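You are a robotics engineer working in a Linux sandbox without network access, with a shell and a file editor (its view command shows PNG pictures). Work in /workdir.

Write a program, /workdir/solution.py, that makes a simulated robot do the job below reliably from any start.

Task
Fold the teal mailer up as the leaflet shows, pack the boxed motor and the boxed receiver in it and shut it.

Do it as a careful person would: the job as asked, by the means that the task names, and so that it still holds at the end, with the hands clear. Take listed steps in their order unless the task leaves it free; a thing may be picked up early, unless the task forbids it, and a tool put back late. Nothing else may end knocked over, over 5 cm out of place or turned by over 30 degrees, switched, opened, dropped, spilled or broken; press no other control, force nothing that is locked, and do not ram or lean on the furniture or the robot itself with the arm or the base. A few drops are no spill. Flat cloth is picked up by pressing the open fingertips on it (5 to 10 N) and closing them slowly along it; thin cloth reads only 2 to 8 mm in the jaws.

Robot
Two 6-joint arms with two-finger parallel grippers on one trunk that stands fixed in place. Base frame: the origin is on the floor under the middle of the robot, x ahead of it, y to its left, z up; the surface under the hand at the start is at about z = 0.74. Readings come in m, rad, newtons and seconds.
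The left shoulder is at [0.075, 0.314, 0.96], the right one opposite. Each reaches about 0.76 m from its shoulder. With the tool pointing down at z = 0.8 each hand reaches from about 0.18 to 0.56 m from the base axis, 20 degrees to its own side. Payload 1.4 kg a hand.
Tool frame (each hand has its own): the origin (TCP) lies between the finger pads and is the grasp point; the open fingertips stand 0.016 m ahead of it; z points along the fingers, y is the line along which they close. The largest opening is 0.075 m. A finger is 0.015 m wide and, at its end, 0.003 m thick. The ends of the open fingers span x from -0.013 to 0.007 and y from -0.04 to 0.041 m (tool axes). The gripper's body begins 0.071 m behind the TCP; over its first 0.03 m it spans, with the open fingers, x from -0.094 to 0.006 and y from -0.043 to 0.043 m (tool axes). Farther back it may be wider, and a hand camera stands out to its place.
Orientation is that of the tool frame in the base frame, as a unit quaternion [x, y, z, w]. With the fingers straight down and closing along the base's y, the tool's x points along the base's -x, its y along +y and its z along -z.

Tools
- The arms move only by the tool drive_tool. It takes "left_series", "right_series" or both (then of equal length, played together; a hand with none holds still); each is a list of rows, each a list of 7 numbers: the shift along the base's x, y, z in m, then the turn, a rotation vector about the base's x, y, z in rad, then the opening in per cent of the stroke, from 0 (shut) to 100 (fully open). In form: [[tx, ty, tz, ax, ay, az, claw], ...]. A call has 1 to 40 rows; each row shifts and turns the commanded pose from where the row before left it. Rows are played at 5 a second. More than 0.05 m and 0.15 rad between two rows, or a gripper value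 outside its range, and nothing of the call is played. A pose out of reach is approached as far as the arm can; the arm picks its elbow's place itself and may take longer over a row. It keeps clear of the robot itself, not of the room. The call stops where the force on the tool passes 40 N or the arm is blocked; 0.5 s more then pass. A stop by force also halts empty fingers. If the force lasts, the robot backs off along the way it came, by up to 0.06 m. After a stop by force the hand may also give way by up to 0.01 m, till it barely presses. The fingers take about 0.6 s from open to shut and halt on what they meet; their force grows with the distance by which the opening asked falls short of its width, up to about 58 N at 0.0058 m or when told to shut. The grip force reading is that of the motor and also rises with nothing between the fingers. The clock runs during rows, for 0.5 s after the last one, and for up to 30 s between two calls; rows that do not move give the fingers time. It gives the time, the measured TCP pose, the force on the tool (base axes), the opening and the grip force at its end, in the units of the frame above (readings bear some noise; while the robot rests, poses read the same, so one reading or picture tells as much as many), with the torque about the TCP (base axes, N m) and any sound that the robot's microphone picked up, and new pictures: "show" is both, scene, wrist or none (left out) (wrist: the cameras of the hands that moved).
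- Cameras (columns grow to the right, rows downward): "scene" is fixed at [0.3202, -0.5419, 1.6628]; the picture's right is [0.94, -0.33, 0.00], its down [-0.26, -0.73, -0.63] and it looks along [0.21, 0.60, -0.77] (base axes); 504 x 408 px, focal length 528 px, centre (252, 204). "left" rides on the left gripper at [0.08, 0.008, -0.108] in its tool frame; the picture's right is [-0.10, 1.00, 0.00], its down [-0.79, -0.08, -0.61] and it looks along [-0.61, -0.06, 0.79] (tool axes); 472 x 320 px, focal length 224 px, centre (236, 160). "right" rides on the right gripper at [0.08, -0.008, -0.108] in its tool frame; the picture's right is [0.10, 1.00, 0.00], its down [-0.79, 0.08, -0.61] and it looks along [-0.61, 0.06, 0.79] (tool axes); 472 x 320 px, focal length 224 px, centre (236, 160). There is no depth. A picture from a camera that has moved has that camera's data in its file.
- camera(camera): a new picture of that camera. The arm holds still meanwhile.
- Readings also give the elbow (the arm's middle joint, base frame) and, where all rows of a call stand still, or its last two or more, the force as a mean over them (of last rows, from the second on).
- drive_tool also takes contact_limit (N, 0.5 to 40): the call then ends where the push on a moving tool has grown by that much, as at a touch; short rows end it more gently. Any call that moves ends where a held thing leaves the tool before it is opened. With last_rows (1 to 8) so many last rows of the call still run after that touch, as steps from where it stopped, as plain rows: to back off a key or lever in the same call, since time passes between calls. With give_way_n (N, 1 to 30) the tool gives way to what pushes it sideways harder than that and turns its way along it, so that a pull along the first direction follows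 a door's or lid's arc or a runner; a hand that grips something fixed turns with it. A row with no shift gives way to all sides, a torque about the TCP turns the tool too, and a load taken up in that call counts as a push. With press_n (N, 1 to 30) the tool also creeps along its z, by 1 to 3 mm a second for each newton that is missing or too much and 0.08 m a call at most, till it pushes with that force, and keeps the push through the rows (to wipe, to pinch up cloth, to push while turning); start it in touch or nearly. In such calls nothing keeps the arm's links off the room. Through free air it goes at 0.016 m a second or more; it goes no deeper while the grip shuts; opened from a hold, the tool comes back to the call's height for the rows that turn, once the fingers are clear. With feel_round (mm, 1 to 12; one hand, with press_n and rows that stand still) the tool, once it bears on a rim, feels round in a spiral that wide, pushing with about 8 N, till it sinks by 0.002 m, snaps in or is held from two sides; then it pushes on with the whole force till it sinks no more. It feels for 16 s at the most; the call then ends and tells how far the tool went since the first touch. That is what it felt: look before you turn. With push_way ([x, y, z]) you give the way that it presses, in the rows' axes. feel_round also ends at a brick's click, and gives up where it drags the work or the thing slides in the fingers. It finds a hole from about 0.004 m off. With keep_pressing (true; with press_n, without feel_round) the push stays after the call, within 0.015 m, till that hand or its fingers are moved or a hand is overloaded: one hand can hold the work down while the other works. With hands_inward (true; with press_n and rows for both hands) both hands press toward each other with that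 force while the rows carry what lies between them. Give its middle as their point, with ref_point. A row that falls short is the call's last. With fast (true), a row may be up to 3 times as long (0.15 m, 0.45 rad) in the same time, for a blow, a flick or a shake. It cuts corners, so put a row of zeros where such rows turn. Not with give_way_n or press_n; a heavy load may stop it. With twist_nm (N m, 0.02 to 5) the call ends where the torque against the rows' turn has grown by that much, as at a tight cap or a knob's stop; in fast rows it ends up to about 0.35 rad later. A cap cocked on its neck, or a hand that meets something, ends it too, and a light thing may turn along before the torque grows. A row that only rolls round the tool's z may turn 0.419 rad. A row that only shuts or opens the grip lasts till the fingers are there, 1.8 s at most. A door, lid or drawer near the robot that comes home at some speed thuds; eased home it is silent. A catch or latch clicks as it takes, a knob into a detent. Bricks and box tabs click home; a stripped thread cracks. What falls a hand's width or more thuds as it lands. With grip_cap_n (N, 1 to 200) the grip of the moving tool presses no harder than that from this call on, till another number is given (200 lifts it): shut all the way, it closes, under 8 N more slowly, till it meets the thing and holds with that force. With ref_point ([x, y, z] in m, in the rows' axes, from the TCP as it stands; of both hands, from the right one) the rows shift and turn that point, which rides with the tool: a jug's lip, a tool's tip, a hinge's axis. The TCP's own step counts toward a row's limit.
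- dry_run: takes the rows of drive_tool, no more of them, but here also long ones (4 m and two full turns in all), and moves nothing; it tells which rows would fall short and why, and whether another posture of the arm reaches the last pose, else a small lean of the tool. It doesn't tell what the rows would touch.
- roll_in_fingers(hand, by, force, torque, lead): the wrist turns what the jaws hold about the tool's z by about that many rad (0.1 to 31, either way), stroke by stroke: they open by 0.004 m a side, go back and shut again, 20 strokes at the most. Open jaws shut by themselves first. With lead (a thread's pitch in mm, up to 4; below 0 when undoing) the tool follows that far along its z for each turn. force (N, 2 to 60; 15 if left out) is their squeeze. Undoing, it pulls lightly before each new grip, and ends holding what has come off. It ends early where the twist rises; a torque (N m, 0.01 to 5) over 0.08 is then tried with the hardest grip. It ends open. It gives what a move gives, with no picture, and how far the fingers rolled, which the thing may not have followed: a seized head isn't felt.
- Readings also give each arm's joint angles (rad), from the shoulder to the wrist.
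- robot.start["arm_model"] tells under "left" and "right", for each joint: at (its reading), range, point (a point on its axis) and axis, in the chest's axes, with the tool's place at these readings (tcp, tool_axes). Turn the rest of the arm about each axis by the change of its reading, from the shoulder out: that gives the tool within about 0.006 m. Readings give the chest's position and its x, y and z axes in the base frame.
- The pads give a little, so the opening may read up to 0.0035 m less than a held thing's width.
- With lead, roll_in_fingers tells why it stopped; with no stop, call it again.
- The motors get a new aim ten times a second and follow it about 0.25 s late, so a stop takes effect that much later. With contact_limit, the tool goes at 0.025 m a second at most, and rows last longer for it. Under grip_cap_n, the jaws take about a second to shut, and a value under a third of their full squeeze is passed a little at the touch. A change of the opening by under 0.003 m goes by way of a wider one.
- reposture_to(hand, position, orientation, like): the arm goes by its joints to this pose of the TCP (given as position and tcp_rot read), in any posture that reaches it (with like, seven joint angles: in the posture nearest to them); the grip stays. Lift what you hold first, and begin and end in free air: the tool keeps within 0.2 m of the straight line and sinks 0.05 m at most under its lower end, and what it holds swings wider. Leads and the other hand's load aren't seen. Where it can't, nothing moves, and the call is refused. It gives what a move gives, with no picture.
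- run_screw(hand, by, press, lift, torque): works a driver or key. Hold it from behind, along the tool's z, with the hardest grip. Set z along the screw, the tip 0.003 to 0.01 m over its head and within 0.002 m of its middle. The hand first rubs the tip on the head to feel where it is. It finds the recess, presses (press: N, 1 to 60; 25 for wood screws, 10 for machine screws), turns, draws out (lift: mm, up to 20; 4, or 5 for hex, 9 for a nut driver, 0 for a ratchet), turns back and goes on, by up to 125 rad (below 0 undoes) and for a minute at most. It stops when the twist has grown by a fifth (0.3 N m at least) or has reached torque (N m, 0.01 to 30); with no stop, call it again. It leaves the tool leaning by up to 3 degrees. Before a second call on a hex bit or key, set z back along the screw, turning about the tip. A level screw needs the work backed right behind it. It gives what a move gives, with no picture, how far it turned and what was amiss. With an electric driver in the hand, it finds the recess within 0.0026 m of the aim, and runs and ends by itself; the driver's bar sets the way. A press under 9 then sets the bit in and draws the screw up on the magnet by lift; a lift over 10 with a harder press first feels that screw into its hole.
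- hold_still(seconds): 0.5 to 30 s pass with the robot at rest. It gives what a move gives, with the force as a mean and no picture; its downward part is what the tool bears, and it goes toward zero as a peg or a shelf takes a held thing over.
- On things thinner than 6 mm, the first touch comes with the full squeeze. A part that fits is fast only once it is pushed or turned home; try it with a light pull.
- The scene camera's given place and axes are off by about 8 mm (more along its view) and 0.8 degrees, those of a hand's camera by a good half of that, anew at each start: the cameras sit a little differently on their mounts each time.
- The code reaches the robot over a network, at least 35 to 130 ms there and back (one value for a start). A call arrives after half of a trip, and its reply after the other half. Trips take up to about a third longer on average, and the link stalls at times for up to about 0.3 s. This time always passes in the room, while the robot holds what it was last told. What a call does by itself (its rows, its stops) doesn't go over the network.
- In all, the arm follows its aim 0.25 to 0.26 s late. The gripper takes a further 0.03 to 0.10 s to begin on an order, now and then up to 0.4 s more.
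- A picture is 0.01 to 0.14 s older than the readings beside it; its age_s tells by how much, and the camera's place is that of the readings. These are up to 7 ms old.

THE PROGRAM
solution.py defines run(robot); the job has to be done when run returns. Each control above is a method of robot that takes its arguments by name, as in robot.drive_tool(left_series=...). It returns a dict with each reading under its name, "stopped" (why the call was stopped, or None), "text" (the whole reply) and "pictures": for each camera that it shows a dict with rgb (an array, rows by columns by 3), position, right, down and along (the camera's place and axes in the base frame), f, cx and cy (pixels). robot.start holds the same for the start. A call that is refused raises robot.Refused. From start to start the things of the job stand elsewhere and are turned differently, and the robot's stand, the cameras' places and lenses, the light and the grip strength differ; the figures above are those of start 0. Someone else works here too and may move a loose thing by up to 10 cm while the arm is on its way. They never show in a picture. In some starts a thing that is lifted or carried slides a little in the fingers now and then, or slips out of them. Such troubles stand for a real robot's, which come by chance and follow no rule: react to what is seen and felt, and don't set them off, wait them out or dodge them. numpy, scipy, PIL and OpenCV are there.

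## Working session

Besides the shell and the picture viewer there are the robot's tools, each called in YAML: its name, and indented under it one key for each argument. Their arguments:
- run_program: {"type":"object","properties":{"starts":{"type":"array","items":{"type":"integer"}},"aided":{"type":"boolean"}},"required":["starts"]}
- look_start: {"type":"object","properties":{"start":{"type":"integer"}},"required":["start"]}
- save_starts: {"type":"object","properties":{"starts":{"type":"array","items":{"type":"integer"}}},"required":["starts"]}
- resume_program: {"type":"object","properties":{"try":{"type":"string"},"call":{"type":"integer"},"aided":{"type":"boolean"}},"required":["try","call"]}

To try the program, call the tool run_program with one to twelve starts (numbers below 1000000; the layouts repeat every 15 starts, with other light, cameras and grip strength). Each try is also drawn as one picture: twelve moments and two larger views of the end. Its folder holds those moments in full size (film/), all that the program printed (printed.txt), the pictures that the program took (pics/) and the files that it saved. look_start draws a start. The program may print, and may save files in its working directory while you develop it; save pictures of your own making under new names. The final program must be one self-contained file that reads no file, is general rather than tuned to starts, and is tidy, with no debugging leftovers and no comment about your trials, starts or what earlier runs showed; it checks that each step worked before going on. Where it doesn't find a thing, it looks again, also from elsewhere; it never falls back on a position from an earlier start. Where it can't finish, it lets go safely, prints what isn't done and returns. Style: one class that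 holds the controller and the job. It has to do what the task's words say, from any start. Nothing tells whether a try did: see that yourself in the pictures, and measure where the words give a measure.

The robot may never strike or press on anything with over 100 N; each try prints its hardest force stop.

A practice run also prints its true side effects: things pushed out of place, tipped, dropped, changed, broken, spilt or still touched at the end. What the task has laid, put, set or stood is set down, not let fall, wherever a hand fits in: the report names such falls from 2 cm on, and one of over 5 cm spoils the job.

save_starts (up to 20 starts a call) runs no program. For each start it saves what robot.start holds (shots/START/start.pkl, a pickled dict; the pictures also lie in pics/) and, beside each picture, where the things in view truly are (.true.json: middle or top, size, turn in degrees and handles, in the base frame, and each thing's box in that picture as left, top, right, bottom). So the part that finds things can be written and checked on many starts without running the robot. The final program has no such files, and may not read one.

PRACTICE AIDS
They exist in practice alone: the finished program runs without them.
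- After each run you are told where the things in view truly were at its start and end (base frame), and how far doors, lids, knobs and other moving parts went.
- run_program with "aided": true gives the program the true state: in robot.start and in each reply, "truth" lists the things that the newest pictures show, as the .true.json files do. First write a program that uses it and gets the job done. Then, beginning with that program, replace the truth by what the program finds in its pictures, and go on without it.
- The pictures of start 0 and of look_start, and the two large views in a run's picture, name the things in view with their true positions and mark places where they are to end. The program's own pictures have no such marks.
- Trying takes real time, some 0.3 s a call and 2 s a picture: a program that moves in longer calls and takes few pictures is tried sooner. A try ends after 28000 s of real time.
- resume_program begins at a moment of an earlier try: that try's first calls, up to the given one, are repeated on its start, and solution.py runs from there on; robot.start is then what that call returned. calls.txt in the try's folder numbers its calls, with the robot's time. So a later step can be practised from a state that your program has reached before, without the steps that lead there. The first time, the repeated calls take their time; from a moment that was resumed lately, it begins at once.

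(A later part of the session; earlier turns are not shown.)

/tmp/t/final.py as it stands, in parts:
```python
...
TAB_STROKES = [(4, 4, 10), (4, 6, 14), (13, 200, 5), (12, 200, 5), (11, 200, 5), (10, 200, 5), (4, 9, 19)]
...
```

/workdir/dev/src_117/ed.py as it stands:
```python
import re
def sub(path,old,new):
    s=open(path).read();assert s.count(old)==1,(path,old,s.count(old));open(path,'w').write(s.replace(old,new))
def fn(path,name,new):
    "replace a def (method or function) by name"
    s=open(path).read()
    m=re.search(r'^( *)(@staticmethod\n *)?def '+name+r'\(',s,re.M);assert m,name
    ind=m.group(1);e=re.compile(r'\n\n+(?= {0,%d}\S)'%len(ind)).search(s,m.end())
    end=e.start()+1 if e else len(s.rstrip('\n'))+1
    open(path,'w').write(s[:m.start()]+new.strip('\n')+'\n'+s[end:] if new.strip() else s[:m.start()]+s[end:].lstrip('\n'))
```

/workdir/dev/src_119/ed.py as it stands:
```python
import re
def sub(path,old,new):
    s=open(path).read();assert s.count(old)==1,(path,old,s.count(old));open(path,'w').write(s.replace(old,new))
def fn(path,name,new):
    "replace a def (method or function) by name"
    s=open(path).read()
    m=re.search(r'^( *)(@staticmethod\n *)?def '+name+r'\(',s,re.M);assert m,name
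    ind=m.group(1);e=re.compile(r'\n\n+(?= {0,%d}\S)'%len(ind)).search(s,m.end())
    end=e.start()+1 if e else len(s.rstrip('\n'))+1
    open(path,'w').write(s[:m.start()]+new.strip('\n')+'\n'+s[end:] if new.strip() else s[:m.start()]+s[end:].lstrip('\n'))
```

```bash
cd /workdir/src; cat 7_sides.py; cat 8_run.py
```

```text
    # ---- Side walls ----

    def strip(self, side):
        """The angles of a side strip's three creases."""
        return [self.angle((name, side)) for name in ('outer', 'top', 'inner')]

    def note_strip(self, side, *degrees):
        for name, value in zip(('outer', 'top', 'inner'), degrees):
            self.note(side, name, value, 8 if name == 'outer' else 4)

    def lift_strip(self, side):
        """Get the fingertips under a side strip while the mailer is tipped, and crease its outer wall."""
        def poker(degrees, force=0, gap=0):
            self.note_strip(side, degrees, force * 3, force * 2)
            return self.against(side, 'inner', (185, -8), attitude(50, 90, 0, -20), force * Z, gap)

        self.slide_mailer(self.target)
        under = self.at(side, (187, -10, 9), attitude(50, 90, 0, -20))
        self.move({side: [self.shifted(side, under, (70, 0, 90)), self.shifted(side, under, (60, 0, 30))]})
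        self.move({-side: [self.at(-side, (40, 50, 140), attitude(14, 45, 70))]})
        release = self.tip_up(-side, 28, self.angle('back') - 5)
        self.move({side: [self.shifted(side, under, (30, 0, 3)), under]}, 12)
        self.move({-side: release + [self.at(-side, (35, 65, 125), attitude(14, 60, 50))]}, 15)
        self.pin(-side, self.angle('back'))
        self.move({side: [poker(degrees, 1.4) for degrees in range(20, 91, 10)]}, 8)
        self.log('raised', self.peek(-side))  #D
        self.move({side: [poker(70, .7), poker(48), poker(40, gap=10)]}, 14)
        self.move({side: [self.shifted(side, poker(40, gap=10), (45, 0, 15))]})
        self.note_strip(side, 41, 1, 1)
        self.look(side, -side, shift=8)
        self.let_go(-side, 110)
        self.inspect()

    def wrap_strip(self, side):
        """Lead the strip over the ears and down into the mailer with one finger."""
        def finger(angles, normal=0, push=(0, 0, 0), gap=0, opening=58):
            self.note_strip(side, *angles)
            opening = min(opening, .7 * sum(angles))
            panel = self.lie(side, 'inner')
            tilt = np.interp(sum(angles), (90, 135, 160, 195, 220, 240), (48, 50, 40, 31, 18, 4))
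            axes = attitude(tilt, 90, 0, np.interp(sum(angles), (100, 200), (-20, -32)))
            place = carry(panel, (188, -8, -gap - self.ahead(axes, panel[:3, 2], 1)))
            return self.at(side, place + turn(Y, tilt) @ X * opening / 2, axes, opening, panel[:3, 2] * normal + push)

        rest = np.minimum(self.strip(side), (89, 75, 35))
        start = finger(rest, gap=5)
        self.move({side: [self.shifted(side, start, (35, 0, np.interp(sum(rest), (50, 170), (-5, 55))))]})
        self.move({side: [start]}, 10)
        for group in [[((60, 3, 2), 1), ((75, 4, 3), 1.3), ((89, 6, 5), 1.6), ((90, 16, 12), 2.6),
                       ((90, 35, 11), 2.2), ((90, 55, 9), 1.8, -.5 * X), ((90, 75, 10), 1.5, -X)],
                      [((89, 92, 18), 1.8, -X), ((88, 92, 40), 2), ((88, 90, 60), 2)]]:
            self.move({side: [finger(np.maximum(angles, rest), *step) for angles, *step in group]}, 5)
            self.log(group[-1][0], self.peek(-side))  #D
        self.move({side: [finger((88, 90, 60), 2, opening=opening) for opening in (50, 42, 36)]}, 5)

    def seat_tab(self, side):
        """Squeeze the folded wall lightly and stroke down it, until its tab clicks into the slot."""
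        def jaws(opening, height=24, down=0, outside=87.4):
            place = (outside - max(opening, 12.5) / 2, 2, height)
            return self.at(side, place, attitude(-4, 90, 0, -32), opening, -down * Z)

        self.move({side: [jaws(opening) for opening in (28, 28, 22, 22, 18, 18)]}, 5)
        for opening, squeeze, down in TAB_STROKES:
            self.move({side: [jaws(18, 29)] * 2 + [jaws(opening, 29)] * 3}, 4, grip_cap_n=squeeze)
            self.move({side: [jaws(opening, 21, .6 * down), jaws(opening, 13, down)]}, 2)
            self.log('stroked', opening, squeeze, down, self.tip(side), self.arms[side].width, self.clicked, self.peek(-side))  #D
            height = max(self.tip(side)[2], 13)
            self.move({side: [jaws(opening, height, 2)] + [jaws(18, height, 2)] * 3}, 4)
            if self.clicked or height > 42:
                break
        self.move({side: [jaws(30, outside=97)] * 3}, 5, grip_cap_n=200)
        self.log('open', self.peek(-side))  #D
        self.move({side: [jaws(30, 90, outside=97)]}, 12)
        self.note_strip(side, *(89, 82, 97) if self.clicked else (54, 48, 64))

    def press_wall(self, side):
        """Press a side wall's top level, so that its tab goes home and its creases take a set."""
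        def presser(height, force=0):
            return self.at(side, (77, 0, height + 3), attitude(0, 90, 0, -32), push=-force * Z)

        self.move({side: [presser(85), presser(85), presser(68)]}, 15)
        self.move({side: [presser(61), presser(61, 12)]}, 3)
        self.log('pressed', self.peek(-side))  #D
        self.wait(8)
        self.move({side: [presser(61), presser(90)]}, 8)
        self.note_strip(side, 89, 87, 92)

    def lean_lid(self, side):
        """Bend the lid back, out of the hands' way."""
        def finger(degrees, force=0, gap=0):
            self.expect('lid', degrees, 6)
            panel = self.lie(side, 'tuck')
            return self.at(side, carry(panel, (42, 213, CARD + 3 + gap)), attitude(48, 45, 40),
                           push=-force * panel[:3, 2])

        rest = self.angle('lid')
        self.move({side: [finger(rest, gap=45), finger(rest, gap=8)]})
        self.move({side: [finger(degrees, 1.3) for degrees in np.linspace(rest - 8, -42, 5)]}, 10)
        self.wait(6)
        self.move({side: [finger(-25, .5), finger(-10), finger(-10, gap=45)]}, 15)
        self.expect('lid', -20, 8)

    def hold_back_wall(self, side):
        """Take the back wall by an ear and press it down, just short of upright, where it clears the side strip."""
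        def grip(degrees, opening=0, back=0, down=0):
            self.expect('back', degrees, 3)
            return self.pinch(side, 'back ear', 83, (105, 74), axes, opening, back, push=-down * Z, origin=origin)

        rest, origin, aim = self.angle('back'), self.mailer(), 88
        self.expect('back', 90, 3)
        axes = self.lie(side, 'back ear', 90)[:3, :3].T @ attitude(-1.5, 90, 0, -50)
        self.move({side: [grip(rest, 30, 90), grip(rest, 30, 45)]})
        self.move({side: [grip(rest, 30), grip(rest, 12), grip(rest, 0), grip(rest, 0)]}, 10)
        self.log('back held', self.arms[side].width)  #D
        self.require_card(side, 'back ear')
        self.move({side: [grip(degrees, down=5) for degrees in np.linspace(rest, aim, 5)]}, 6)
        self.note(side, 'back ear', 85, 4)
        for _ in range(3):
            self.move({side: [grip(aim, down=9), grip(aim, down=14)]}, 6)
            if not self.look(-side, shift=6) or 85.5 < self.angle('back') < 89.3:
                break
            self.require(self.angle('back') > 74, 'the back wall did not come upright')
            aim += np.clip(87.5 - self.angle('back'), -4, 4)

    def clamp(self, side, y=-6):
        """Hold the mailer by the top of a finished side wall."""
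        def jaws(height, opening, down=0):
            return self.at(side, (79.7, y - (height - 46) * .25, height), attitude(1.5, 90, 0, -52), opening, -down * Z)

        self.move({side: [jaws(100, 34), jaws(70, 34), jaws(46, 34)]}, 20)
        self.move({side: [jaws(46, 16), jaws(46, 4), jaws(46, 4), jaws(46, 4, 8)]})

    def release(self, side, crease=0, degrees=0):
        """Let go of a wall, after easing it back about its crease so that it does not snap."""
        arm, origin = self.arms[side], self.mailer()
        held = np.linalg.inv(origin) @ self.true_pose(arm, arm.joints)
        pose = origin @ hinge(X, Y * crease, np.radians(degrees)) @ held
        self.move({side: [SimpleNamespace(pose=pose, opening=arm.opening, push=-down * Z) for down in (3, 1)]}, 3)
        self.move({side: [self.here(side, opening=opening) for opening in (8, 8, 12, 12, 18, 18)]})
        self.move({side: [self.here(side, 40 * Z - 35 * pose[:3, 2])]}, 15)

    def carry_mailer(self, side, target):
        """Slide the held mailer until it lies square at the target."""
        arm, start, end = self.arms[side], self.mailer(), self.square_frame(target)
        held = np.linalg.inv(start) @ self.true_pose(arm, arm.joints)
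        self.move({side: [SimpleNamespace(pose=origin @ held, opening=arm.opening, push=-Z)
                          for origin in (start, end)]}, 6)
        self.state[:3] = *target, -np.pi / 2

    def slide_mailer(self, target):
        """Take the mailer by its front wall and slide it to a place, unless it lies about there."""
        swing = wrap(self.state[2] + np.pi / 2, 2 * np.pi)
        if np.linalg.norm(np.r_[self.state[:2] - target, 150 * swing]) > 26 and self.closing() < 15:
            side = LEFT if 250 * swing + self.state[1] + target[1] > 0 else RIGHT
            self.log('slide mailer', side, target)  #D
            self.stand_by(-side)
            self.hold_front_wall(side, self.angle('front'))
            self.carry_mailer(side, target)
            self.release(side)
            self.inspect()

    # ---- The job ----

    @staticmethod
    def require(condition, trouble):
        if not condition:
            raise Failed(trouble)

    def inspect(self, shift=8):
        """Look at the mailer with both hands, from other places if that does not show it; right it if it has tipped."""
        places = LID_INSPECTIONS if self.angle('tuck') > 20 else INSPECTIONS
        for number, (place, angles) in enumerate(places + places[:1]):
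            origin = self.square_frame(self.state)
            self.travel({side: [self.at(side, place, attitude(*angles), origin=origin)] for side in HANDS})
            cameras = (RIGHT, LEFT, SCENE) if number else (RIGHT, LEFT)
            with suppress(Failed):
                if self.look(*cameras, shift=shift * (1 + number)):
                    return
            if self.fallen:
                self.stand_by(RIGHT)
                self.pin(LEFT, self.angle('back'))
                self.let_go(LEFT, 110)
            self.loosen()
        raise Failed('the mailer is not as it should be')

    def loosen(self):
        """Allow for creases that do not stand where they were left."""
        fast = [(name, side) for name in WALL_PANELS for side in self.locked]
        for panel in PANELS[1:]:
            self.expect(panel, self.angle(panel), 8 if abs(self.angle(panel)) > 5 and panel not in fast else 2)

    def retreat(self):
        """Let go gently with both hands and draw them back."""
        clear = TABLE + (140 if self.angle('tuck') > 20 else 80)
        for side, arm in self.arms.items():
            opening = min(STROKE, arm.width + 14) if arm.opening < arm.width - 1.2 else arm.opening
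            for shift in (0 * Z, 0 * Z, 20 * Z - 35 * arm.goal[:3, 2], max(0, clear - arm.goal[2, 3]) * Z):
                with suppress(Failed):
                    self.move({side: [self.here(side, shift, opening)] * 2}, 12, grip_cap_n=200)
        for side in HANDS:
            self.resume_aim(side)

    def recover(self):
        """After a mishap: get clear and see how the mailer is."""
        self.retreat()
        if max(map(self.angle, ('front', 'back'))) < 5:
            with suppress(Failed):
                self.find_blank()
        if self.angle('back') > 30 and not self.locked:
            self.expect('back', 44, 8)
        self.loosen()
        self.inspect()

    def achieve(self, aim, step, margin, slack=0, tries=4):
        """Repeat a step until its margin is above 0; at the last try, above minus `slack`."""
        for self.tries in range(tries):
            if margin() > 0:
                break
            try:
                step()
            except Failed as trouble:
                print(f'While trying to {aim}: {trouble}.')
                self.log('TROUBLE', aim, trouble, getattr(MailerJob, 'unreach', '') if 'reach' in str(trouble) else '')  #D
                self.recover()
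            self.log('TRY', aim, self.tries, 'margin %.1f' % margin())  #D
        self.require(margin() > -slack, f'could not {aim}')

    def beyond(self, degrees, *panels):
        """The margin by which some creases all stand beyond an angle."""
        return lambda: min(map(self.angle, panels)) - degrees

    def lay_out(self):
        """Find the blank and the boxes, clear the mat and lay the blank square before the robot."""
        self.find_blank()
        self.calibrate(FIRST_VIEWS)
        views = self.survey(1)
        self.find_blank(views)
        self.map_mat(views + self.survey(2))
        for name in BOXES:
            self.find_box(name, views)
        self.clear_mat()
        self.mark('cleared')  #D
        self.find_blank()
        self.achieve('lay the blank square', self.slide_blank, self.squareness, 10, 12)
        self.calibrate(CLOSE_VIEWS)

    def begin_back_wall(self):
        """The next small step towards getting the back wall off the table."""
        if self.squareness() < -15:
            self.slide_blank()
        elif self.angle(('back ear', RIGHT)) < 8:
            self.lift_back_ear()
        else:
            self.start_back_wall()

    def raise_walls(self):
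        self.achieve('lift the back wall', self.begin_back_wall, self.beyond(9, 'back'), tries=10)
        self.achieve('raise the back wall', self.raise_back_wall, self.beyond(44, 'back'), 5)
        self.mark('back')  #D
        self.achieve('raise the front wall', self.raise_front_wall, self.beyond(35, 'front'))
        self.achieve('stand the front wall upright', self.crease_front_wall, self.beyond(80, 'front'), 5, 3)

    def fold_all_ears(self):
        for side, name in HANDS.items():
            self.achieve(f'fold the {name} ears in', partial(self.fold_ears, side),
                         self.beyond(75, ('front ear', side), ('back ear', side)), 15, 3)

    def lift_strips(self):
        for side, name in HANDS.items():
            self.achieve(f'raise the {name} wall', partial(self.lift_strip, side), self.beyond(25, ('outer', side)))

    def close_wall(self, side):
        """Fold a side strip over the ears and into its slot, while the other hand holds the mailer."""
        self.slide_mailer(self.target)
        self.stand_by(side)
        if side == RIGHT:
            self.hold_back_wall(LEFT)
            if self.angle('lid') > -10:
                self.lean_lid(side)
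        else:
            self.clamp(RIGHT)
        self.clicked &= sum(self.strip(side)) > 235
        for _ in range(2):
            if self.clicked:
                break
            self.stand_by(side)
            self.look(side, shift=6)
            self.wrap_strip(side)
            self.seat_tab(side)
        if self.clicked:
            self.look(side)
            self.press_wall(side)
            self.locked.add(side)
        self.stand_by(side)
        if side == RIGHT:
            self.release(LEFT, 44.5, -10)
            self.expect('back', 79 if self.clicked else 48, 5)
        else:
            self.carry_mailer(RIGHT, self.target)
            self.release(RIGHT)
        self.inspect()

    def close_walls(self):
        self.target = PACKING_PLACE
        for side, name in HANDS.items():
            self.clicked = False
            self.achieve(f'lock the {name} wall', partial(self.close_wall, side),
                         lambda: sum(self.strip(side)) - 240 - 100 * (side not in self.locked), tries=3)
            for panel in WALL_PANELS:
                self.note(side, panel, 90, 1)
            self.mark(name)  #D

    def pack(self):
        for name in BOXES:
            self.achieve(f'put the {name} in the mailer', partial(self.pack_box, name),
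                         partial(self.depth_in_mailer, name), tries=9)

    def crease_wing(self, side):
        """Fold a wing of the lid, while the other hand holds the front wall."""
        self.slide_mailer(self.target)
        self.hold_front_wall(-side, self.angle('front'))
        self.look(side)
        self.fold_wing(side)
        self.stand_by(side)
        self.release(-side)
        self.inspect()

    def fold_flaps(self):
        for side, name in HANDS.items():
            self.achieve(f'fold the {name} wing in', partial(self.crease_wing, side),
                         self.beyond(86, ('wing', side)), 6, 3)
        self.mark('wings')  #D
        self.achieve('fold the tuck flap', self.crease_tuck, self.beyond(55, 'tuck'), 15, 3)
        self.achieve('stand the lid upright', self.tilt_lid, lambda: self.closing() + 17, 8, 2)

    def tuck_in(self):
        self.slide_mailer(self.target)
        self.close_lid(RIGHT)

    def shut(self):
        self.achieve('tuck the lid in', self.tuck_in, lambda: self.closing() - 69, tries=3)
        self.achieve('press the lid down', self.press_lid, lambda: self.closing() - 82, 12, 1)

    def finish(self):
        self.expect('back', min(self.angle('back'), 80), 3)
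        self.achieve('square the walls', self.square_up, self.beyond(85, 'front', 'back'), 10, 3)
        self.achieve('press the lid home', self.press_lid, lambda: self.closing() - 85, 3, 3)

    def run(self):
        steps = [('lay out the blank', self.lay_out), ('raise the front and back walls', self.raise_walls),
                 ('fold the ears', self.fold_all_ears), ('raise the side walls', self.lift_strips),
                 ('lock the side walls', self.close_walls), ('pack the boxes', self.pack),
                 ('fold the wings and the tuck flap', self.fold_flaps), ('shut the lid', self.shut),
                 ('square the mailer', self.finish)]
        for number, (_, step) in enumerate(steps):
            try:
                step()
            except (Failed, self.robot.Refused, ValueError) as reason:
                print(f'Stopped: {reason}. Not done:', '; '.join(name for name, _ in steps[number:]))
                self.log('FAILED', step.__name__, reason, getattr(MailerJob, 'unreach', '') if 'reach' in str(reason) else '')  #D
                self.log(__import__('traceback').format_exc()) if not isinstance(reason, Failed) else 0  #D
                self.retreat()
                self.log('END', self.peek(RIGHT, LEFT, 0))  #D
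                return
            self.mark(f's{number + 1}')  #D
        print('The mailer is folded, packed and shut.')
        self.log('END', self.peek(RIGHT, LEFT, 0))  #D
        self.wait(30)  #D
        self.log('END+30', self.peek(RIGHT, LEFT))  #D
```

```bash
cd /workdir; for r in runs/119_* runs/120_* runs/116_* runs/118_*; do [ -f $r/log.txt ] && echo "$r: $(grep -c stroked $r/log.txt)"; done; grep -h stroked runs/119_*/log.txt | cut -c1-260 | head -50; cat dev/stat.py
```

```text
runs/119_start106: 2
runs/119_start108: 3
runs/119_start110: 7
runs/119_start113: 2
runs/119_start115: 2
runs/119_start118: 3
runs/119_start122: 2
runs/119_start131: 5
runs/119_start300: 3
runs/119_start304: 2
runs/120_start200: 4
runs/120_start201: 3
runs/120_start202: 2
runs/120_start204: 6
runs/120_start205: 14
runs/120_start206: 8
runs/120_start207: 4
runs/120_start209: 2
runs/116_start100: 2
runs/116_start101: 3
runs/116_start103: 3
runs/116_start104: 2
runs/116_start90: 2
runs/116_start91: 3
runs/116_start93: 3
runs/116_start95: 3
runs/116_start96: 2
runs/116_start98: 3
288 stroked 4 4 10 [80.5 -0.7 21.6] 9.30 True [0.411, 0.005, 0.741] -91.0 front=81.0 Rfe=90.0 Rbe=89.9 Ro=90.4 Rt=79.7 Ri=100.6 Lfe=91.8 Lbe=83.9 Lo=39.2 Lt=1.3 Li=1.3
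321 stroked 4 4 10 [81.9 -3.8  6.5] 10.30 True [0.411, -0.003, 0.741] -90.0 front=81.1 back=81.1 Rfe=89.2 Rbe=89.2 Ro=89.4 Rt=88.7 Ri=91.8 Lfe=90.1 Lbe=90.1 Lo=90.4 Lt=81.0 Li=99.4
274 stroked 4 4 10 [82.5 -2.7  8.1] 10.00 True [0.424, 0.004, 0.741] -90.0 front=81.3 Rfe=90.0 Rbe=90.0 Ro=90.4 Rt=83.0 Ri=97.4 Lfe=93.0 Lbe=85.2 Lo=39.5 Lt=1.3 Li=1.3
307 stroked 4 4 10 [80.1 -1.5 21.4] 9.10 False [0.425, -0.001, 0.741] -90.0 front=81.3 back=81.0 Rfe=89.2 Rbe=89.2 Ro=89.4 Rt=89.0 Ri=91.5 Lfe=90.0 Lbe=90.0 Lo=90.4 Lt=71.6 Li=108.5
311 stroked 4 6 14 [80.7 -5.8  3.4] 9.90 True [0.425, -0.001, 0.741] -90.0 front=81.3 back=80.9 Rfe=89.2 Rbe=89.2 Ro=89.4 Rt=89.1 Ri=91.4 Lfe=90.0 Lbe=90.0 Lo=90.4 Lt=82.6 Li=97.9
270 stroked 4 4 10 [79.4 -4.6  6.1] 18.30 False [0.397, 0.002, 0.741] -90.0 front=81.5 Rfe=92.8 Rbe=89.8 Ro=90.3 Rt=71.2 Ri=100.9 Lfe=95.1 Lbe=83.8 Lo=39.2 Lt=1.3 Li=1.3
274 stroked 4 6 14 [82.1 -5.7 20.5] 9.10 False [0.398, 0.002, 0.741] -89.0 front=81.5 Rfe=90.0 Rbe=89.9 Ro=90.4 Rt=72.1 Ri=108.1 Lfe=95.2 Lbe=83.8 Lo=39.2 Lt=1.3 Li=1.3
278 stroked 13 200 5 [81.8 -2.4  6.8] 13.30 False [0.398, 0.002, 0.741] -89.0 front=81.5 Rfe=90.5 Rbe=89.9 Ro=90.4 Rt=68.8 Ri=108.7 Lfe=95.1 Lbe=83.8 Lo=39.2 Lt=1.3 Li=1.3
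282 stroked 12 200 5 [83.1 -4.8  6.9] 11.60 False [0.398, 0.002, 0.741] -89.0 front=81.5 Rfe=89.4 Rbe=89.4 Ro=89.8 Rt=74.6 Ri=105.6 Lfe=95.1 Lbe=83.8 Lo=39.2 Lt=1.2 Li=1.3
286 stroked 11 200 5 [83.5 -3.6  6.5] 10.90 True [0.398, 0.002, 0.741] -89.0 front=81.5 Rfe=89.9 Rbe=89.8 Ro=90.4 Rt=81.2 Ri=99.2 Lfe=95.2 Lbe=83.8 Lo=39.2 Lt=1.2 Li=1.3
322 stroked 4 4 10 [81.7 -1.  21.7] 9.60 False [0.4, -0.001, 0.741] -90.0 front=81.5 back=81.2 Rfe=89.2 Rbe=89.2 Ro=89.4 Rt=88.6 Ri=91.9 Lfe=90.0 Lbe=90.0 Lo=90.4 Lt=73.0 Li=107.2
326 stroked 4 6 14 [82.  -2.4  3.4] 10.00 True [0.399, -0.001, 0.741] -89.0 front=81.5 back=81.0 Rfe=89.2 Rbe=89.2 Ro=89.4 Rt=88.5 Ri=92.0 Lfe=90.0 Lbe=90.0 Lo=90.4 Lt=83.1 Li=97.3
309 stroked 4 4 10 [82.6 -3.6  6.8] 10.30 True [0.414, -0.008, 0.741] -92.0 front=82.9 Rfe=90.1 Rbe=90.0 Ro=90.4 Rt=82.6 Ri=97.8 Lfe=94.4 Lbe=84.1 Lo=39.3 Lt=1.3 Li=1.3
342 stroked 4 4 10 [82.3 -2.9 15.2] 9.60 True [0.414, -0.007, 0.741] -92.0 front=82.8 back=82.3 Rfe=89.3 Rbe=89.3 Ro=89.5 Rt=91.4 Ri=89.0 Lfe=90.0 Lbe=90.0 Lo=90.4 Lt=79.7 Li=100.7
265 stroked 4 4 10 [83.3 -0.1 10.5] 10.10 True [0.417, 0.007, 0.741] -88.0 front=81.0 Rfe=90.0 Rbe=90.0 Ro=90.4 Rt=82.6 Ri=97.9 Lfe=93.9 Lbe=84.5 Lo=38.8 Lt=1.3 Li=1.3
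299 stroked 4 4 10 [83.  -4.4  6.3] 10.10 True [0.419, 0.003, 0.741] -90.0 front=81.0 back=80.7 Rfe=89.2 Rbe=89.2 Ro=89.4 Rt=87.3 Ri=93.2 Lfe=90.1 Lbe=90.1 Lo=90.4 Lt=80.9 Li=99.5
391 stroked 4 4 10 [83.7 -3.6  7.9] 10.10 True [0.415, 0.012, 0.741] -89.0 front=81.7 Rfe=90.0 Rbe=90.0 Ro=90.4 Rt=83.3 Ri=97.1 Lfe=94.4 Lbe=84.5 Lo=40.0 Lt=1.3 Li=1.3
425 stroked 4 4 10 [82.8 -2.7 19.8] 9.10 False [0.417, 0.009, 0.741] -90.0 front=81.7 back=81.5 Rfe=89.2 Rbe=89.2 Ro=89.4 Rt=89.2 Ri=91.3 Lfe=90.0 Lbe=90.0 Lo=90.4 Lt=70.9 Li=109.3
429 stroked 4 6 14 [83.6 -2.3  6.7] 10.10 True [0.417, 0.009, 0.741] -90.0 front=81.7 back=81.4 Rfe=89.2 Rbe=89.2 Ro=89.4 Rt=89.1 Ri=91.4 Lfe=90.0 Lbe=90.0 Lo=90.4 Lt=83.5 Li=96.9
285 stroked 4 4 10 [84.4 -2.3  8.8] 10.50 True [0.406, 0.008, 0.741] -87.0 front=80.3 Rfe=90.0 Rbe=89.9 Ro=90.4 Rt=81.9 Ri=98.5 Lfe=94.8 Lbe=83.2 Lo=39.3 Lt=1.3 Li=1.3
319 stroked 4 4 10 [82.4 -2.1  6.8] 10.30 True [0.407, 0.007, 0.741] -87.0 front=80.4 back=80.3 Rfe=89.2 Rbe=89.2 Ro=89.4 Rt=86.1 Ri=94.3 Lfe=89.9 Lbe=89.9 Lo=90.5 Lt=81.5 Li=99.0
268 stroked 4 4 10 [83.1 -3.  22.2] 9.40 False [0.41, -0.01, 0.741] -90.0 front=81.0 Rfe=90.0 Rbe=89.9 Ro=90.4 Rt=70.4 Ri=109.7 Lfe=93.3 Lbe=84.2 Lo=39.8 Lt=1.3 Li=1.3
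272 stroked 4 6 14 [84.1 -4.1 20.9] 9.50 False [0.41, -0.01, 0.741] -89.0 front=81.0 Rfe=90.0 Rbe=89.9 Ro=90.4 Rt=72.8 Ri=107.4 Lfe=93.3 Lbe=83.7 Lo=39.8 Lt=1.3 Li=1.3
276 stroked 13 200 5 [85.  -6.6  7.9] 12.60 False [0.41, -0.01, 0.741] -89.0 front=80.9 Rfe=89.5 Rbe=89.4 Ro=89.6 Rt=79.9 Ri=99.9 Lfe=93.3 Lbe=83.7 Lo=39.8 Lt=1.3 Li=1.3
280 stroked 12 200 5 [84.3 -5.1  7.8] 11.50 True [0.41, -0.01, 0.741] -90.0 front=80.9 Rfe=89.3 Rbe=89.4 Ro=89.6 Rt=81.5 Ri=98.9 Lfe=93.3 Lbe=83.8 Lo=39.8 Lt=1.2 Li=1.3
313 stroked 4 4 10 [80.6 -8.7  4.4] 10.60 True [0.411, -0.015, 0.741] -90.0 front=81.1 back=80.6 Rfe=89.2 Rbe=89.2 Ro=89.4 Rt=87.9 Ri=92.5 Lfe=90.1 Lbe=90.1 Lo=90.4 Lt=80.2 Li=100.1
260 stroked 4 4 10 [81.6 -3.2 20.7] 9.30 False [0.41, 0.002, 0.741] -87.0 front=81.7 Rfe=90.0 Rbe=89.9 Ro=90.4 Rt=72.2 Ri=108.0 Lfe=94.9 Lbe=83.3 Lo=37.9 Lt=1.3 Li=1.3
264 stroked 4 6 14 [82.  -4.7  4.3] 9.70 True [0.41, 0.002, 0.741] -87.0 front=81.5 Rfe=90.0 Rbe=89.9 Ro=90.4 Rt=83.3 Ri=97.2 Lfe=94.9 Lbe=83.3 Lo=37.9 Lt=1.3 Li=1.3
298 stroked 4 4 10 [82.6 -2.5  8.3] 10.10 True [0.411, -0.001, 0.741] -88.0 front=81.6 back=81.3 Rfe=89.2 Rbe=89.2 Ro=89.4 Rt=89.0 Ri=91.5 Lfe=90.1 Lbe=90.1 Lo=90.4 Lt=80.7 Li=99.7
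277 stroked 4 4 10 [82.3 -4.2  6.7] 10.30 True [0.416, 0.0, 0.741] -91.0 front=82.1 Rfe=90.0 Rbe=90.0 Ro=90.4 Rt=81.7 Ri=98.7 Lfe=93.6 Lbe=84.8 Lo=39.8 Lt=1.3 Li=1.3
310 stroked 4 4 10 [80.6 -1.7 10.3] 10.10 True [0.416, -0.008, 0.741] -90.0 front=82.1 back=81.7 Rfe=89.3 Rbe=89.2 Ro=89.4 Rt=90.1 Ri=90.4 Lfe=90.0 Lbe=90.0 Lo=90.4 Lt=79.9 Li=100.4
#!/usr/bin/env python3
"stat.py glob: per start margins"
import sys,glob,re,numpy as np
for d in sorted(sum((glob.glob(f'/workdir/runs/{g}*/log.txt') for g in sys.argv[1:]),[])):
    t=open(d).read();L=t.splitlines()
    st=''.join('C' if ' True ' in l else '.' for l in L if ' stroked ' in l)
    g=lambda l,k:(re.findall(k+r'=([-\d.]+)',l) or ['?'])[0].split('.')[0]
    w=[l for l in L if '(90, 75, 10)' in l][:2];w2=[l for l in L if '(88, 90, 60)' in l][:1]
    lag=[np.linalg.norm(np.array(re.findall(r'\[(.*?)\]',l)[0].split(),float)) for l in L if 'steer 1' in l]
    e=([l for l in L if ' END+30 ' in l]+[l for l in L if ' END ' in l]+[''])
    e=' '.join(e)
    bk=[g(l,'back') for l in L if ' tuck most' in l or ' wing ' in l or 'lid most' in l];fr=[g(l,'front') for l in L if ' tuck most' in l]
    go=[l for l in L if ' let go' in l]
    print(d[14:-8].replace('_start','/'),st,'wrap b',g(w[0],'back') if w else '','t',g(w[0],'Rt') if w else '',g(w[0],'Ri') if w else '',*[g(l,k) for l in w2 for k in('Rt','Ri')],'| f',*fr[-1:],'b',*bk[-1:],'| steer',len(lag),'max %.0f'%max(lag[:-3]+[0]),'go',*[g(l,k) for l in go for k in('front','back','lid')],'| end',*[g(e,k) for k in('front','back','lid','Rt','Lt')])
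```

```bash
cd /workdir/src; python3 - <<'E'
from ed import *
sub('7_sides.py','in TAB_STROKES:','in TAB_STROKES * 2:')
E
OUT=/tmp/t/final.py ./mk.py final; python3 ../dev/lint.py /tmp/t/final.py | grep -v unused; awk 'length>120{print FILENAME": "FNR": "length}' /tmp/t/final.py; wc -l /tmp/t/final.py; ./mk.py
```

```text
/tmp/t/final.py: 1076: 122
2141 /tmp/t/final.py
```

run_program:
  starts: [132,133,134,135,136,137,138,139,140,141]
  aided: true

```text
start 132: the program ran to its end; ended at 1045 s after 524 calls; force stops 0; side effects: none; picture: runs/121_start132/film.png
truly, at the start (base frame, m): teal mailer middle [0.383, -0.101, 0.741], turned -4.0 degrees; boxed motor middle [0.324, 0.246, 0.75], turned -78.0 degrees; teal mailer inside top [0.383, -0.097, 0.743], turned -4.0 degrees; boxed receiver middle [0.451, -0.274, 0.748], turned 162.0 degrees; teal mailer left lid wing middle [0.302, 0.05, 0.741], turned to 0.0 degrees (shut 90.0, open 0.0); teal mailer left back ear middle [0.29, -0.022, 0.741], turned to 0.0 degrees (shut 90.0, open 0.0); teal mailer lid middle [0.394, 0.043, 0.741], turned to -0.0 degrees (shut 90.0, open 0.0); teal mailer left outer wall middle [0.271, -0.092, 0.741], turned to -0.0 degrees (shut 90.0, open 0.0); teal mailer left wall top middle [0.24, -0.09, 0.741], turned to -0.0 degrees (shut 90.0, open 0.0); teal mailer back wall middle [0.389, -0.028, 0.741], turned to -0.0 degrees (shut 90.0, open 0.0); teal mailer tuck flap middle [0.399, 0.111, 0.741], turned to -0.0 degrees (shut 90.0, open 0.0); teal mailer left inner wall middle [0.209, -0.087, 0.741], turned to -0.0 degrees (shut 90.0, open 0.0); teal mailer front wall middle [0.378, -0.173, 0.741], turned to 0.0 degrees (shut 90.0, open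 0.0); teal mailer left front ear middle [0.279, -0.164, 0.741], turned to -0.0 degrees (shut 90.0, open 0.0); teal mailer right lid wing middle [0.486, 0.036, 0.741], turned to 0.0 degrees (shut 90.0, open 0.0); teal mailer right front ear middle [0.476, -0.179, 0.741], turned to -0.0 degrees (shut 90.0, open 0.0)
truly, at the end (base frame, m): teal mailer right wall top middle [0.405, -0.077, 0.799], turned to 86.3 degrees (shut 90.0, open 0.0); teal mailer left wall top middle [0.384, 0.082, 0.799], turned to 87.0 degrees (shut 90.0, open 0.0); teal mailer right lid wing middle [0.407, -0.068, 0.777], turned to 90.5 degrees (shut 90.0, open 0.0); teal mailer right outer wall middle [0.405, -0.08, 0.77], turned to 89.5 degrees (shut 90.0, open 0.0); teal mailer right inner wall middle [0.404, -0.073, 0.771], turned to 93.0 degrees (shut 90.0, open 0.0); teal mailer left lid wing middle [0.388, 0.074, 0.777], turned to 92.2 degrees (shut 90.0, open 0.0); teal mailer left outer wall middle [0.383, 0.086, 0.77], turned to 89.5 degrees (shut 90.0, open 0.0); teal mailer left inner wall middle [0.384, 0.079, 0.771], turned to 92.2 degrees (shut 90.0, open 0.0); teal mailer lid middle [0.397, 0.003, 0.797], turned to 92.5 degrees (shut 90.0, open 0.0); teal mailer back wall middle [0.439, 0.009, 0.77], turned to 89.2 degrees (shut 90.0, open 0.0); teal mailer front wall middle [0.351, -0.003, 0.77], turned to 91.3 degrees (shut 90.0, open 0.0); leaflet middle [0.759, -0.032, 0.873], turned -91.0 degrees; yellow push-on propeller middle [0.524, 0.462, 0.748], turned -8.0 degrees; yellow push-on propeller middle [0.398, 0.458, 0.748], turned -39.0 degrees; guard post middle [0.34, -0.465, 0.784], turned -90.0 degrees; red thumb nut middle [0.266, -0.453, 0.747], turned -90.0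 degrees
truly, parts that move: teal mailer left lid wing turns from 90 (shut) to 0 (open) degrees: 0 at the start, 0 to 155.7 on the way, 92.2 at the end; teal mailer left back ear turns from 90 (shut) to 0 (open) degrees: 0 at the start, 0 to 149.2 on the way, 89.3 at the end; teal mailer lid turns from 90 (shut) to 0 (open) degrees: -0 at the start, -40.6 to 103.8 on the way, 92.5 at the end; teal mailer left outer wall turns from 90 (shut) to 0 (open) degrees: -0 at the start, -0 to 91.3 on the way, 89.5 at the end; teal mailer left wall top turns from 90 (shut) to 0 (open) degrees: -0 at the start, -0 to 89.6 on the way, 87 at the end; teal mailer back wall turns from 90 (shut) to 0 (open) degrees: -0 at the start, -0 to 98.9 on the way, 89.2 at the end; teal mailer tuck flap turns from 90 (shut) to 0 (open) degrees: -0 at the start, -3.4 to 103 on the way, 87 at the end; teal mailer left inner wall turns from 90 (shut) to 0 (open) degrees: -0 at the start, -0 to 113.3 on the way, 92.2 at the end
The mailer is folded, packed and shut.

start 133: the program ran to its end; ended at 1176 s after 633 calls; force stops 0; side effects: none; picture: runs/121_start133/film.png
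truly, at the start (base frame, m): teal mailer middle [0.468, -0.016, 0.741], turned 103.0 degrees; boxed motor middle [0.307, 0.187, 0.75], turned -104.0 degrees; teal mailer inside top [0.464, -0.017, 0.743], turned 103.0 degrees; boxed receiver middle [0.389, -0.21, 0.748], turned -70.0 degrees; teal mailer left lid wing middle [0.348, -0.138, 0.741], turned to 0.0 degrees (shut 90.0, open 0.0); teal mailer right lid wing middle [0.307, 0.042, 0.741], turned to 0.0 degrees (shut 90.0, open 0.0); teal mailer right back ear middle [0.376, 0.065, 0.741], turned to 0.0 degrees (shut 90.0, open 0.0); teal mailer tuck flap middle [0.261, -0.063, 0.741], turned to -0.0 degrees (shut 90.0, open 0.0); teal mailer lid middle [0.327, -0.048, 0.741], turned to -0.0 degrees (shut 90.0, open 0.0); teal mailer left back ear middle [0.421, -0.128, 0.741], turned to 0.0 degrees (shut 90.0, open 0.0); teal mailer right wall top middle [0.436, 0.124, 0.741], turned to -0.0 degrees (shut 90.0, open 0.0); teal mailer right inner wall middle [0.429, 0.154, 0.741], turned to -0.0 degrees (shut 90.0, open 0.0); teal mailer right outer wall middle [0.443, 0.093, 0.741], turned to -0.0 degrees (shut 90.0, open 0.0); teal mailer back wall middle [0.397, -0.032, 0.741], turned to -0.0 degrees (shut 90.0, open 0.0); teal mailer left outer wall middle [0.493, -0.125, 0.741], turned to -0.0 degrees (shut 90.0, open 0.0); teal mailer left wall top middle [0.5, -0.156, 0.741], turned to -0.0 degrees (shut 90.0, open 0.0)
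truly, at the end (base frame, m): teal mailer right wall top middle [0.416, -0.073, 0.799], turned to 87.4 degrees (shut 90.0, open 0.0); teal mailer left wall top middle [0.387, 0.085, 0.799], turned to 87.9 degrees (shut 90.0, open 0.0); teal mailer right outer wall middle [0.417, -0.076, 0.77], turned to 89.5 degrees (shut 90.0, open 0.0); teal mailer right inner wall middle [0.415, -0.069, 0.771], turned to 91.9 degrees (shut 90.0, open 0.0); teal mailer left lid wing middle [0.392, 0.077, 0.776], turned to 89.5 degrees (shut 90.0, open 0.0); teal mailer left outer wall middle [0.386, 0.088, 0.77], turned to 89.5 degrees (shut 90.0, open 0.0); teal mailer left inner wall middle [0.387, 0.081, 0.771], turned to 91.4 degrees (shut 90.0, open 0.0); teal mailer lid middle [0.404, 0.006, 0.797], turned to 93.4 degrees (shut 90.0, open 0.0); teal mailer back wall middle [0.445, 0.014, 0.77], turned to 89.2 degrees (shut 90.0, open 0.0); teal mailer front wall middle [0.358, -0.002, 0.77], turned to 91.3 degrees (shut 90.0, open 0.0); leaflet middle [0.709, -0.033, 0.873], turned -96.0 degrees; yellow push-on propeller middle [0.398, 0.408, 0.748], turned -39.0 degrees; pink drone battery middle [0.27, 0.42, 0.753], turned -93.0 degrees; guard post middle [0.34, -0.515, 0.784], turned -90.0 degrees; red push-on propeller middle [0.398, 0.533, 0.748], turned -70.0 degrees; stubby aerial middle [0.268, 0.51, 0.761], turned -90.0 degrees
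truly, parts that move: teal mailer left lid wing turns from 90 (shut) to 0 (open) degrees: 0 at the start, 0 to 150.5 on the way, 89.5 at the end; teal mailer right lid wing turns from 90 (shut) to 0 (open) degrees: 0 at the start, 0 to 148.7 on the way, 88.9 at the end; teal mailer right back ear turns from 90 (shut) to 0 (open) degrees: 0 at the start, 0 to 146.1 on the way, 89.2 at the end; teal mailer tuck flap turns from 90 (shut) to 0 (open) degrees: -0 at the start, -3.4 to 103.8 on the way, 86 at the end; teal mailer lid turns from 90 (shut) to 0 (open) degrees: -0 at the start, -40.4 to 103.3 on the way, 93.4 at the end; teal mailer left back ear turns from 90 (shut) to 0 (open) degrees: 0 at the start, 0 to 153.1 on the way, 89.3 at the end; teal mailer right wall top turns from 90 (shut) to 0 (open) degrees: -0 at the start, -0 to 91 on the way, 87.4 at the end; teal mailer right inner wall turns from 90 (shut) to 0 (open) degrees: -0 at the start, -0 to 107.3 on the way, 91.9 at the end
The mailer is folded, packed and shut.

start 134: the program ran to its end; ended at 984 s after 491 calls; force stops 0; side effects: none; picture: runs/121_start134/film.png
truly, at the start (base frame, m): teal mailer middle [0.452, -0.05, 0.741], turned -70.0 degrees; boxed motor middle [0.419, 0.248, 0.75], turned 100.0 degrees; teal mailer inside top [0.456, -0.049, 0.743], turned -70.0 degrees; boxed receiver middle [0.444, -0.355, 0.748], turned 108.0 degrees; teal mailer right front ear middle [0.42, -0.168, 0.741], turned to -0.0 degrees (shut 90.0, open 0.0); teal mailer left inner wall middle [0.391, 0.114, 0.741], turned to -0.0 degrees (shut 90.0, open 0.0); teal mailer left wall top middle [0.402, 0.085, 0.741], turned to -0.0 degrees (shut 90.0, open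 0.0); teal mailer left front ear middle [0.351, 0.018, 0.741], turned to -0.0 degrees (shut 90.0, open 0.0); teal mailer front wall middle [0.384, -0.075, 0.741], turned to 0.0 degrees (shut 90.0, open 0.0); teal mailer left outer wall middle [0.413, 0.055, 0.741], turned to -0.0 degrees (shut 90.0, open 0.0); teal mailer right outer wall middle [0.492, -0.155, 0.741], turned to -0.0 degrees (shut 90.0, open 0.0); teal mailer right wall top middle [0.503, -0.185, 0.741], turned to -0.0 degrees (shut 90.0, open 0.0); teal mailer right inner wall middle [0.514, -0.214, 0.741], turned to -0.0 degrees (shut 90.0, open 0.0); teal mailer left back ear middle [0.485, 0.068, 0.741], turned to 0.0 degrees (shut 90.0, open 0.0); teal mailer right back ear middle [0.554, -0.118, 0.741], turned to 0.0 degrees (shut 90.0, open 0.0); teal mailer back wall middle [0.521, -0.024, 0.741], turned to -0.0 degrees (shut 90.0, open 0.0)
truly, at the end (base frame, m): teal mailer right wall top middle [0.394, -0.084, 0.799], turned to 87.2 degrees (shut 90.0, open 0.0); teal mailer left wall top middle [0.373, 0.075, 0.799], turned to 87.9 degrees (shut 90.0, open 0.0); teal mailer right lid wing middle [0.396, -0.075, 0.777], turned to 89.9 degrees (shut 90.0, open 0.0); teal mailer right outer wall middle [0.394, -0.087, 0.77], turned to 89.5 degrees (shut 90.0, open 0.0); teal mailer right inner wall middle [0.393, -0.08, 0.771], turned to 92.0 degrees (shut 90.0, open 0.0); teal mailer left lid wing middle [0.378, 0.067, 0.777], turned to 91.5 degrees (shut 90.0, open 0.0); teal mailer left outer wall middle [0.373, 0.079, 0.77], turned to 89.5 degrees (shut 90.0, open 0.0); teal mailer left inner wall middle [0.373, 0.072, 0.771], turned to 91.3 degrees (shut 90.0, open 0.0); teal mailer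 lid middle [0.386, -0.004, 0.797], turned to 92.7 degrees (shut 90.0, open 0.0); teal mailer back wall middle [0.428, 0.002, 0.77], turned to 89.2 degrees (shut 90.0, open 0.0); teal mailer front wall middle [0.34, -0.01, 0.77], turned to 91.3 degrees (shut 90.0, open 0.0); pink drone battery middle [0.37, 0.42, 0.753], turned -93.0 degrees; guard post middle [0.44, -0.515, 0.784], turned -90.0 degrees; red thumb nut middle [0.366, -0.503, 0.747], turned -90.0 degrees; stubby aerial middle [0.368, 0.51, 0.761], turned -90.0 degrees; leaflet middle [0.844, -0.039, 0.873], turned -93.0 degrees
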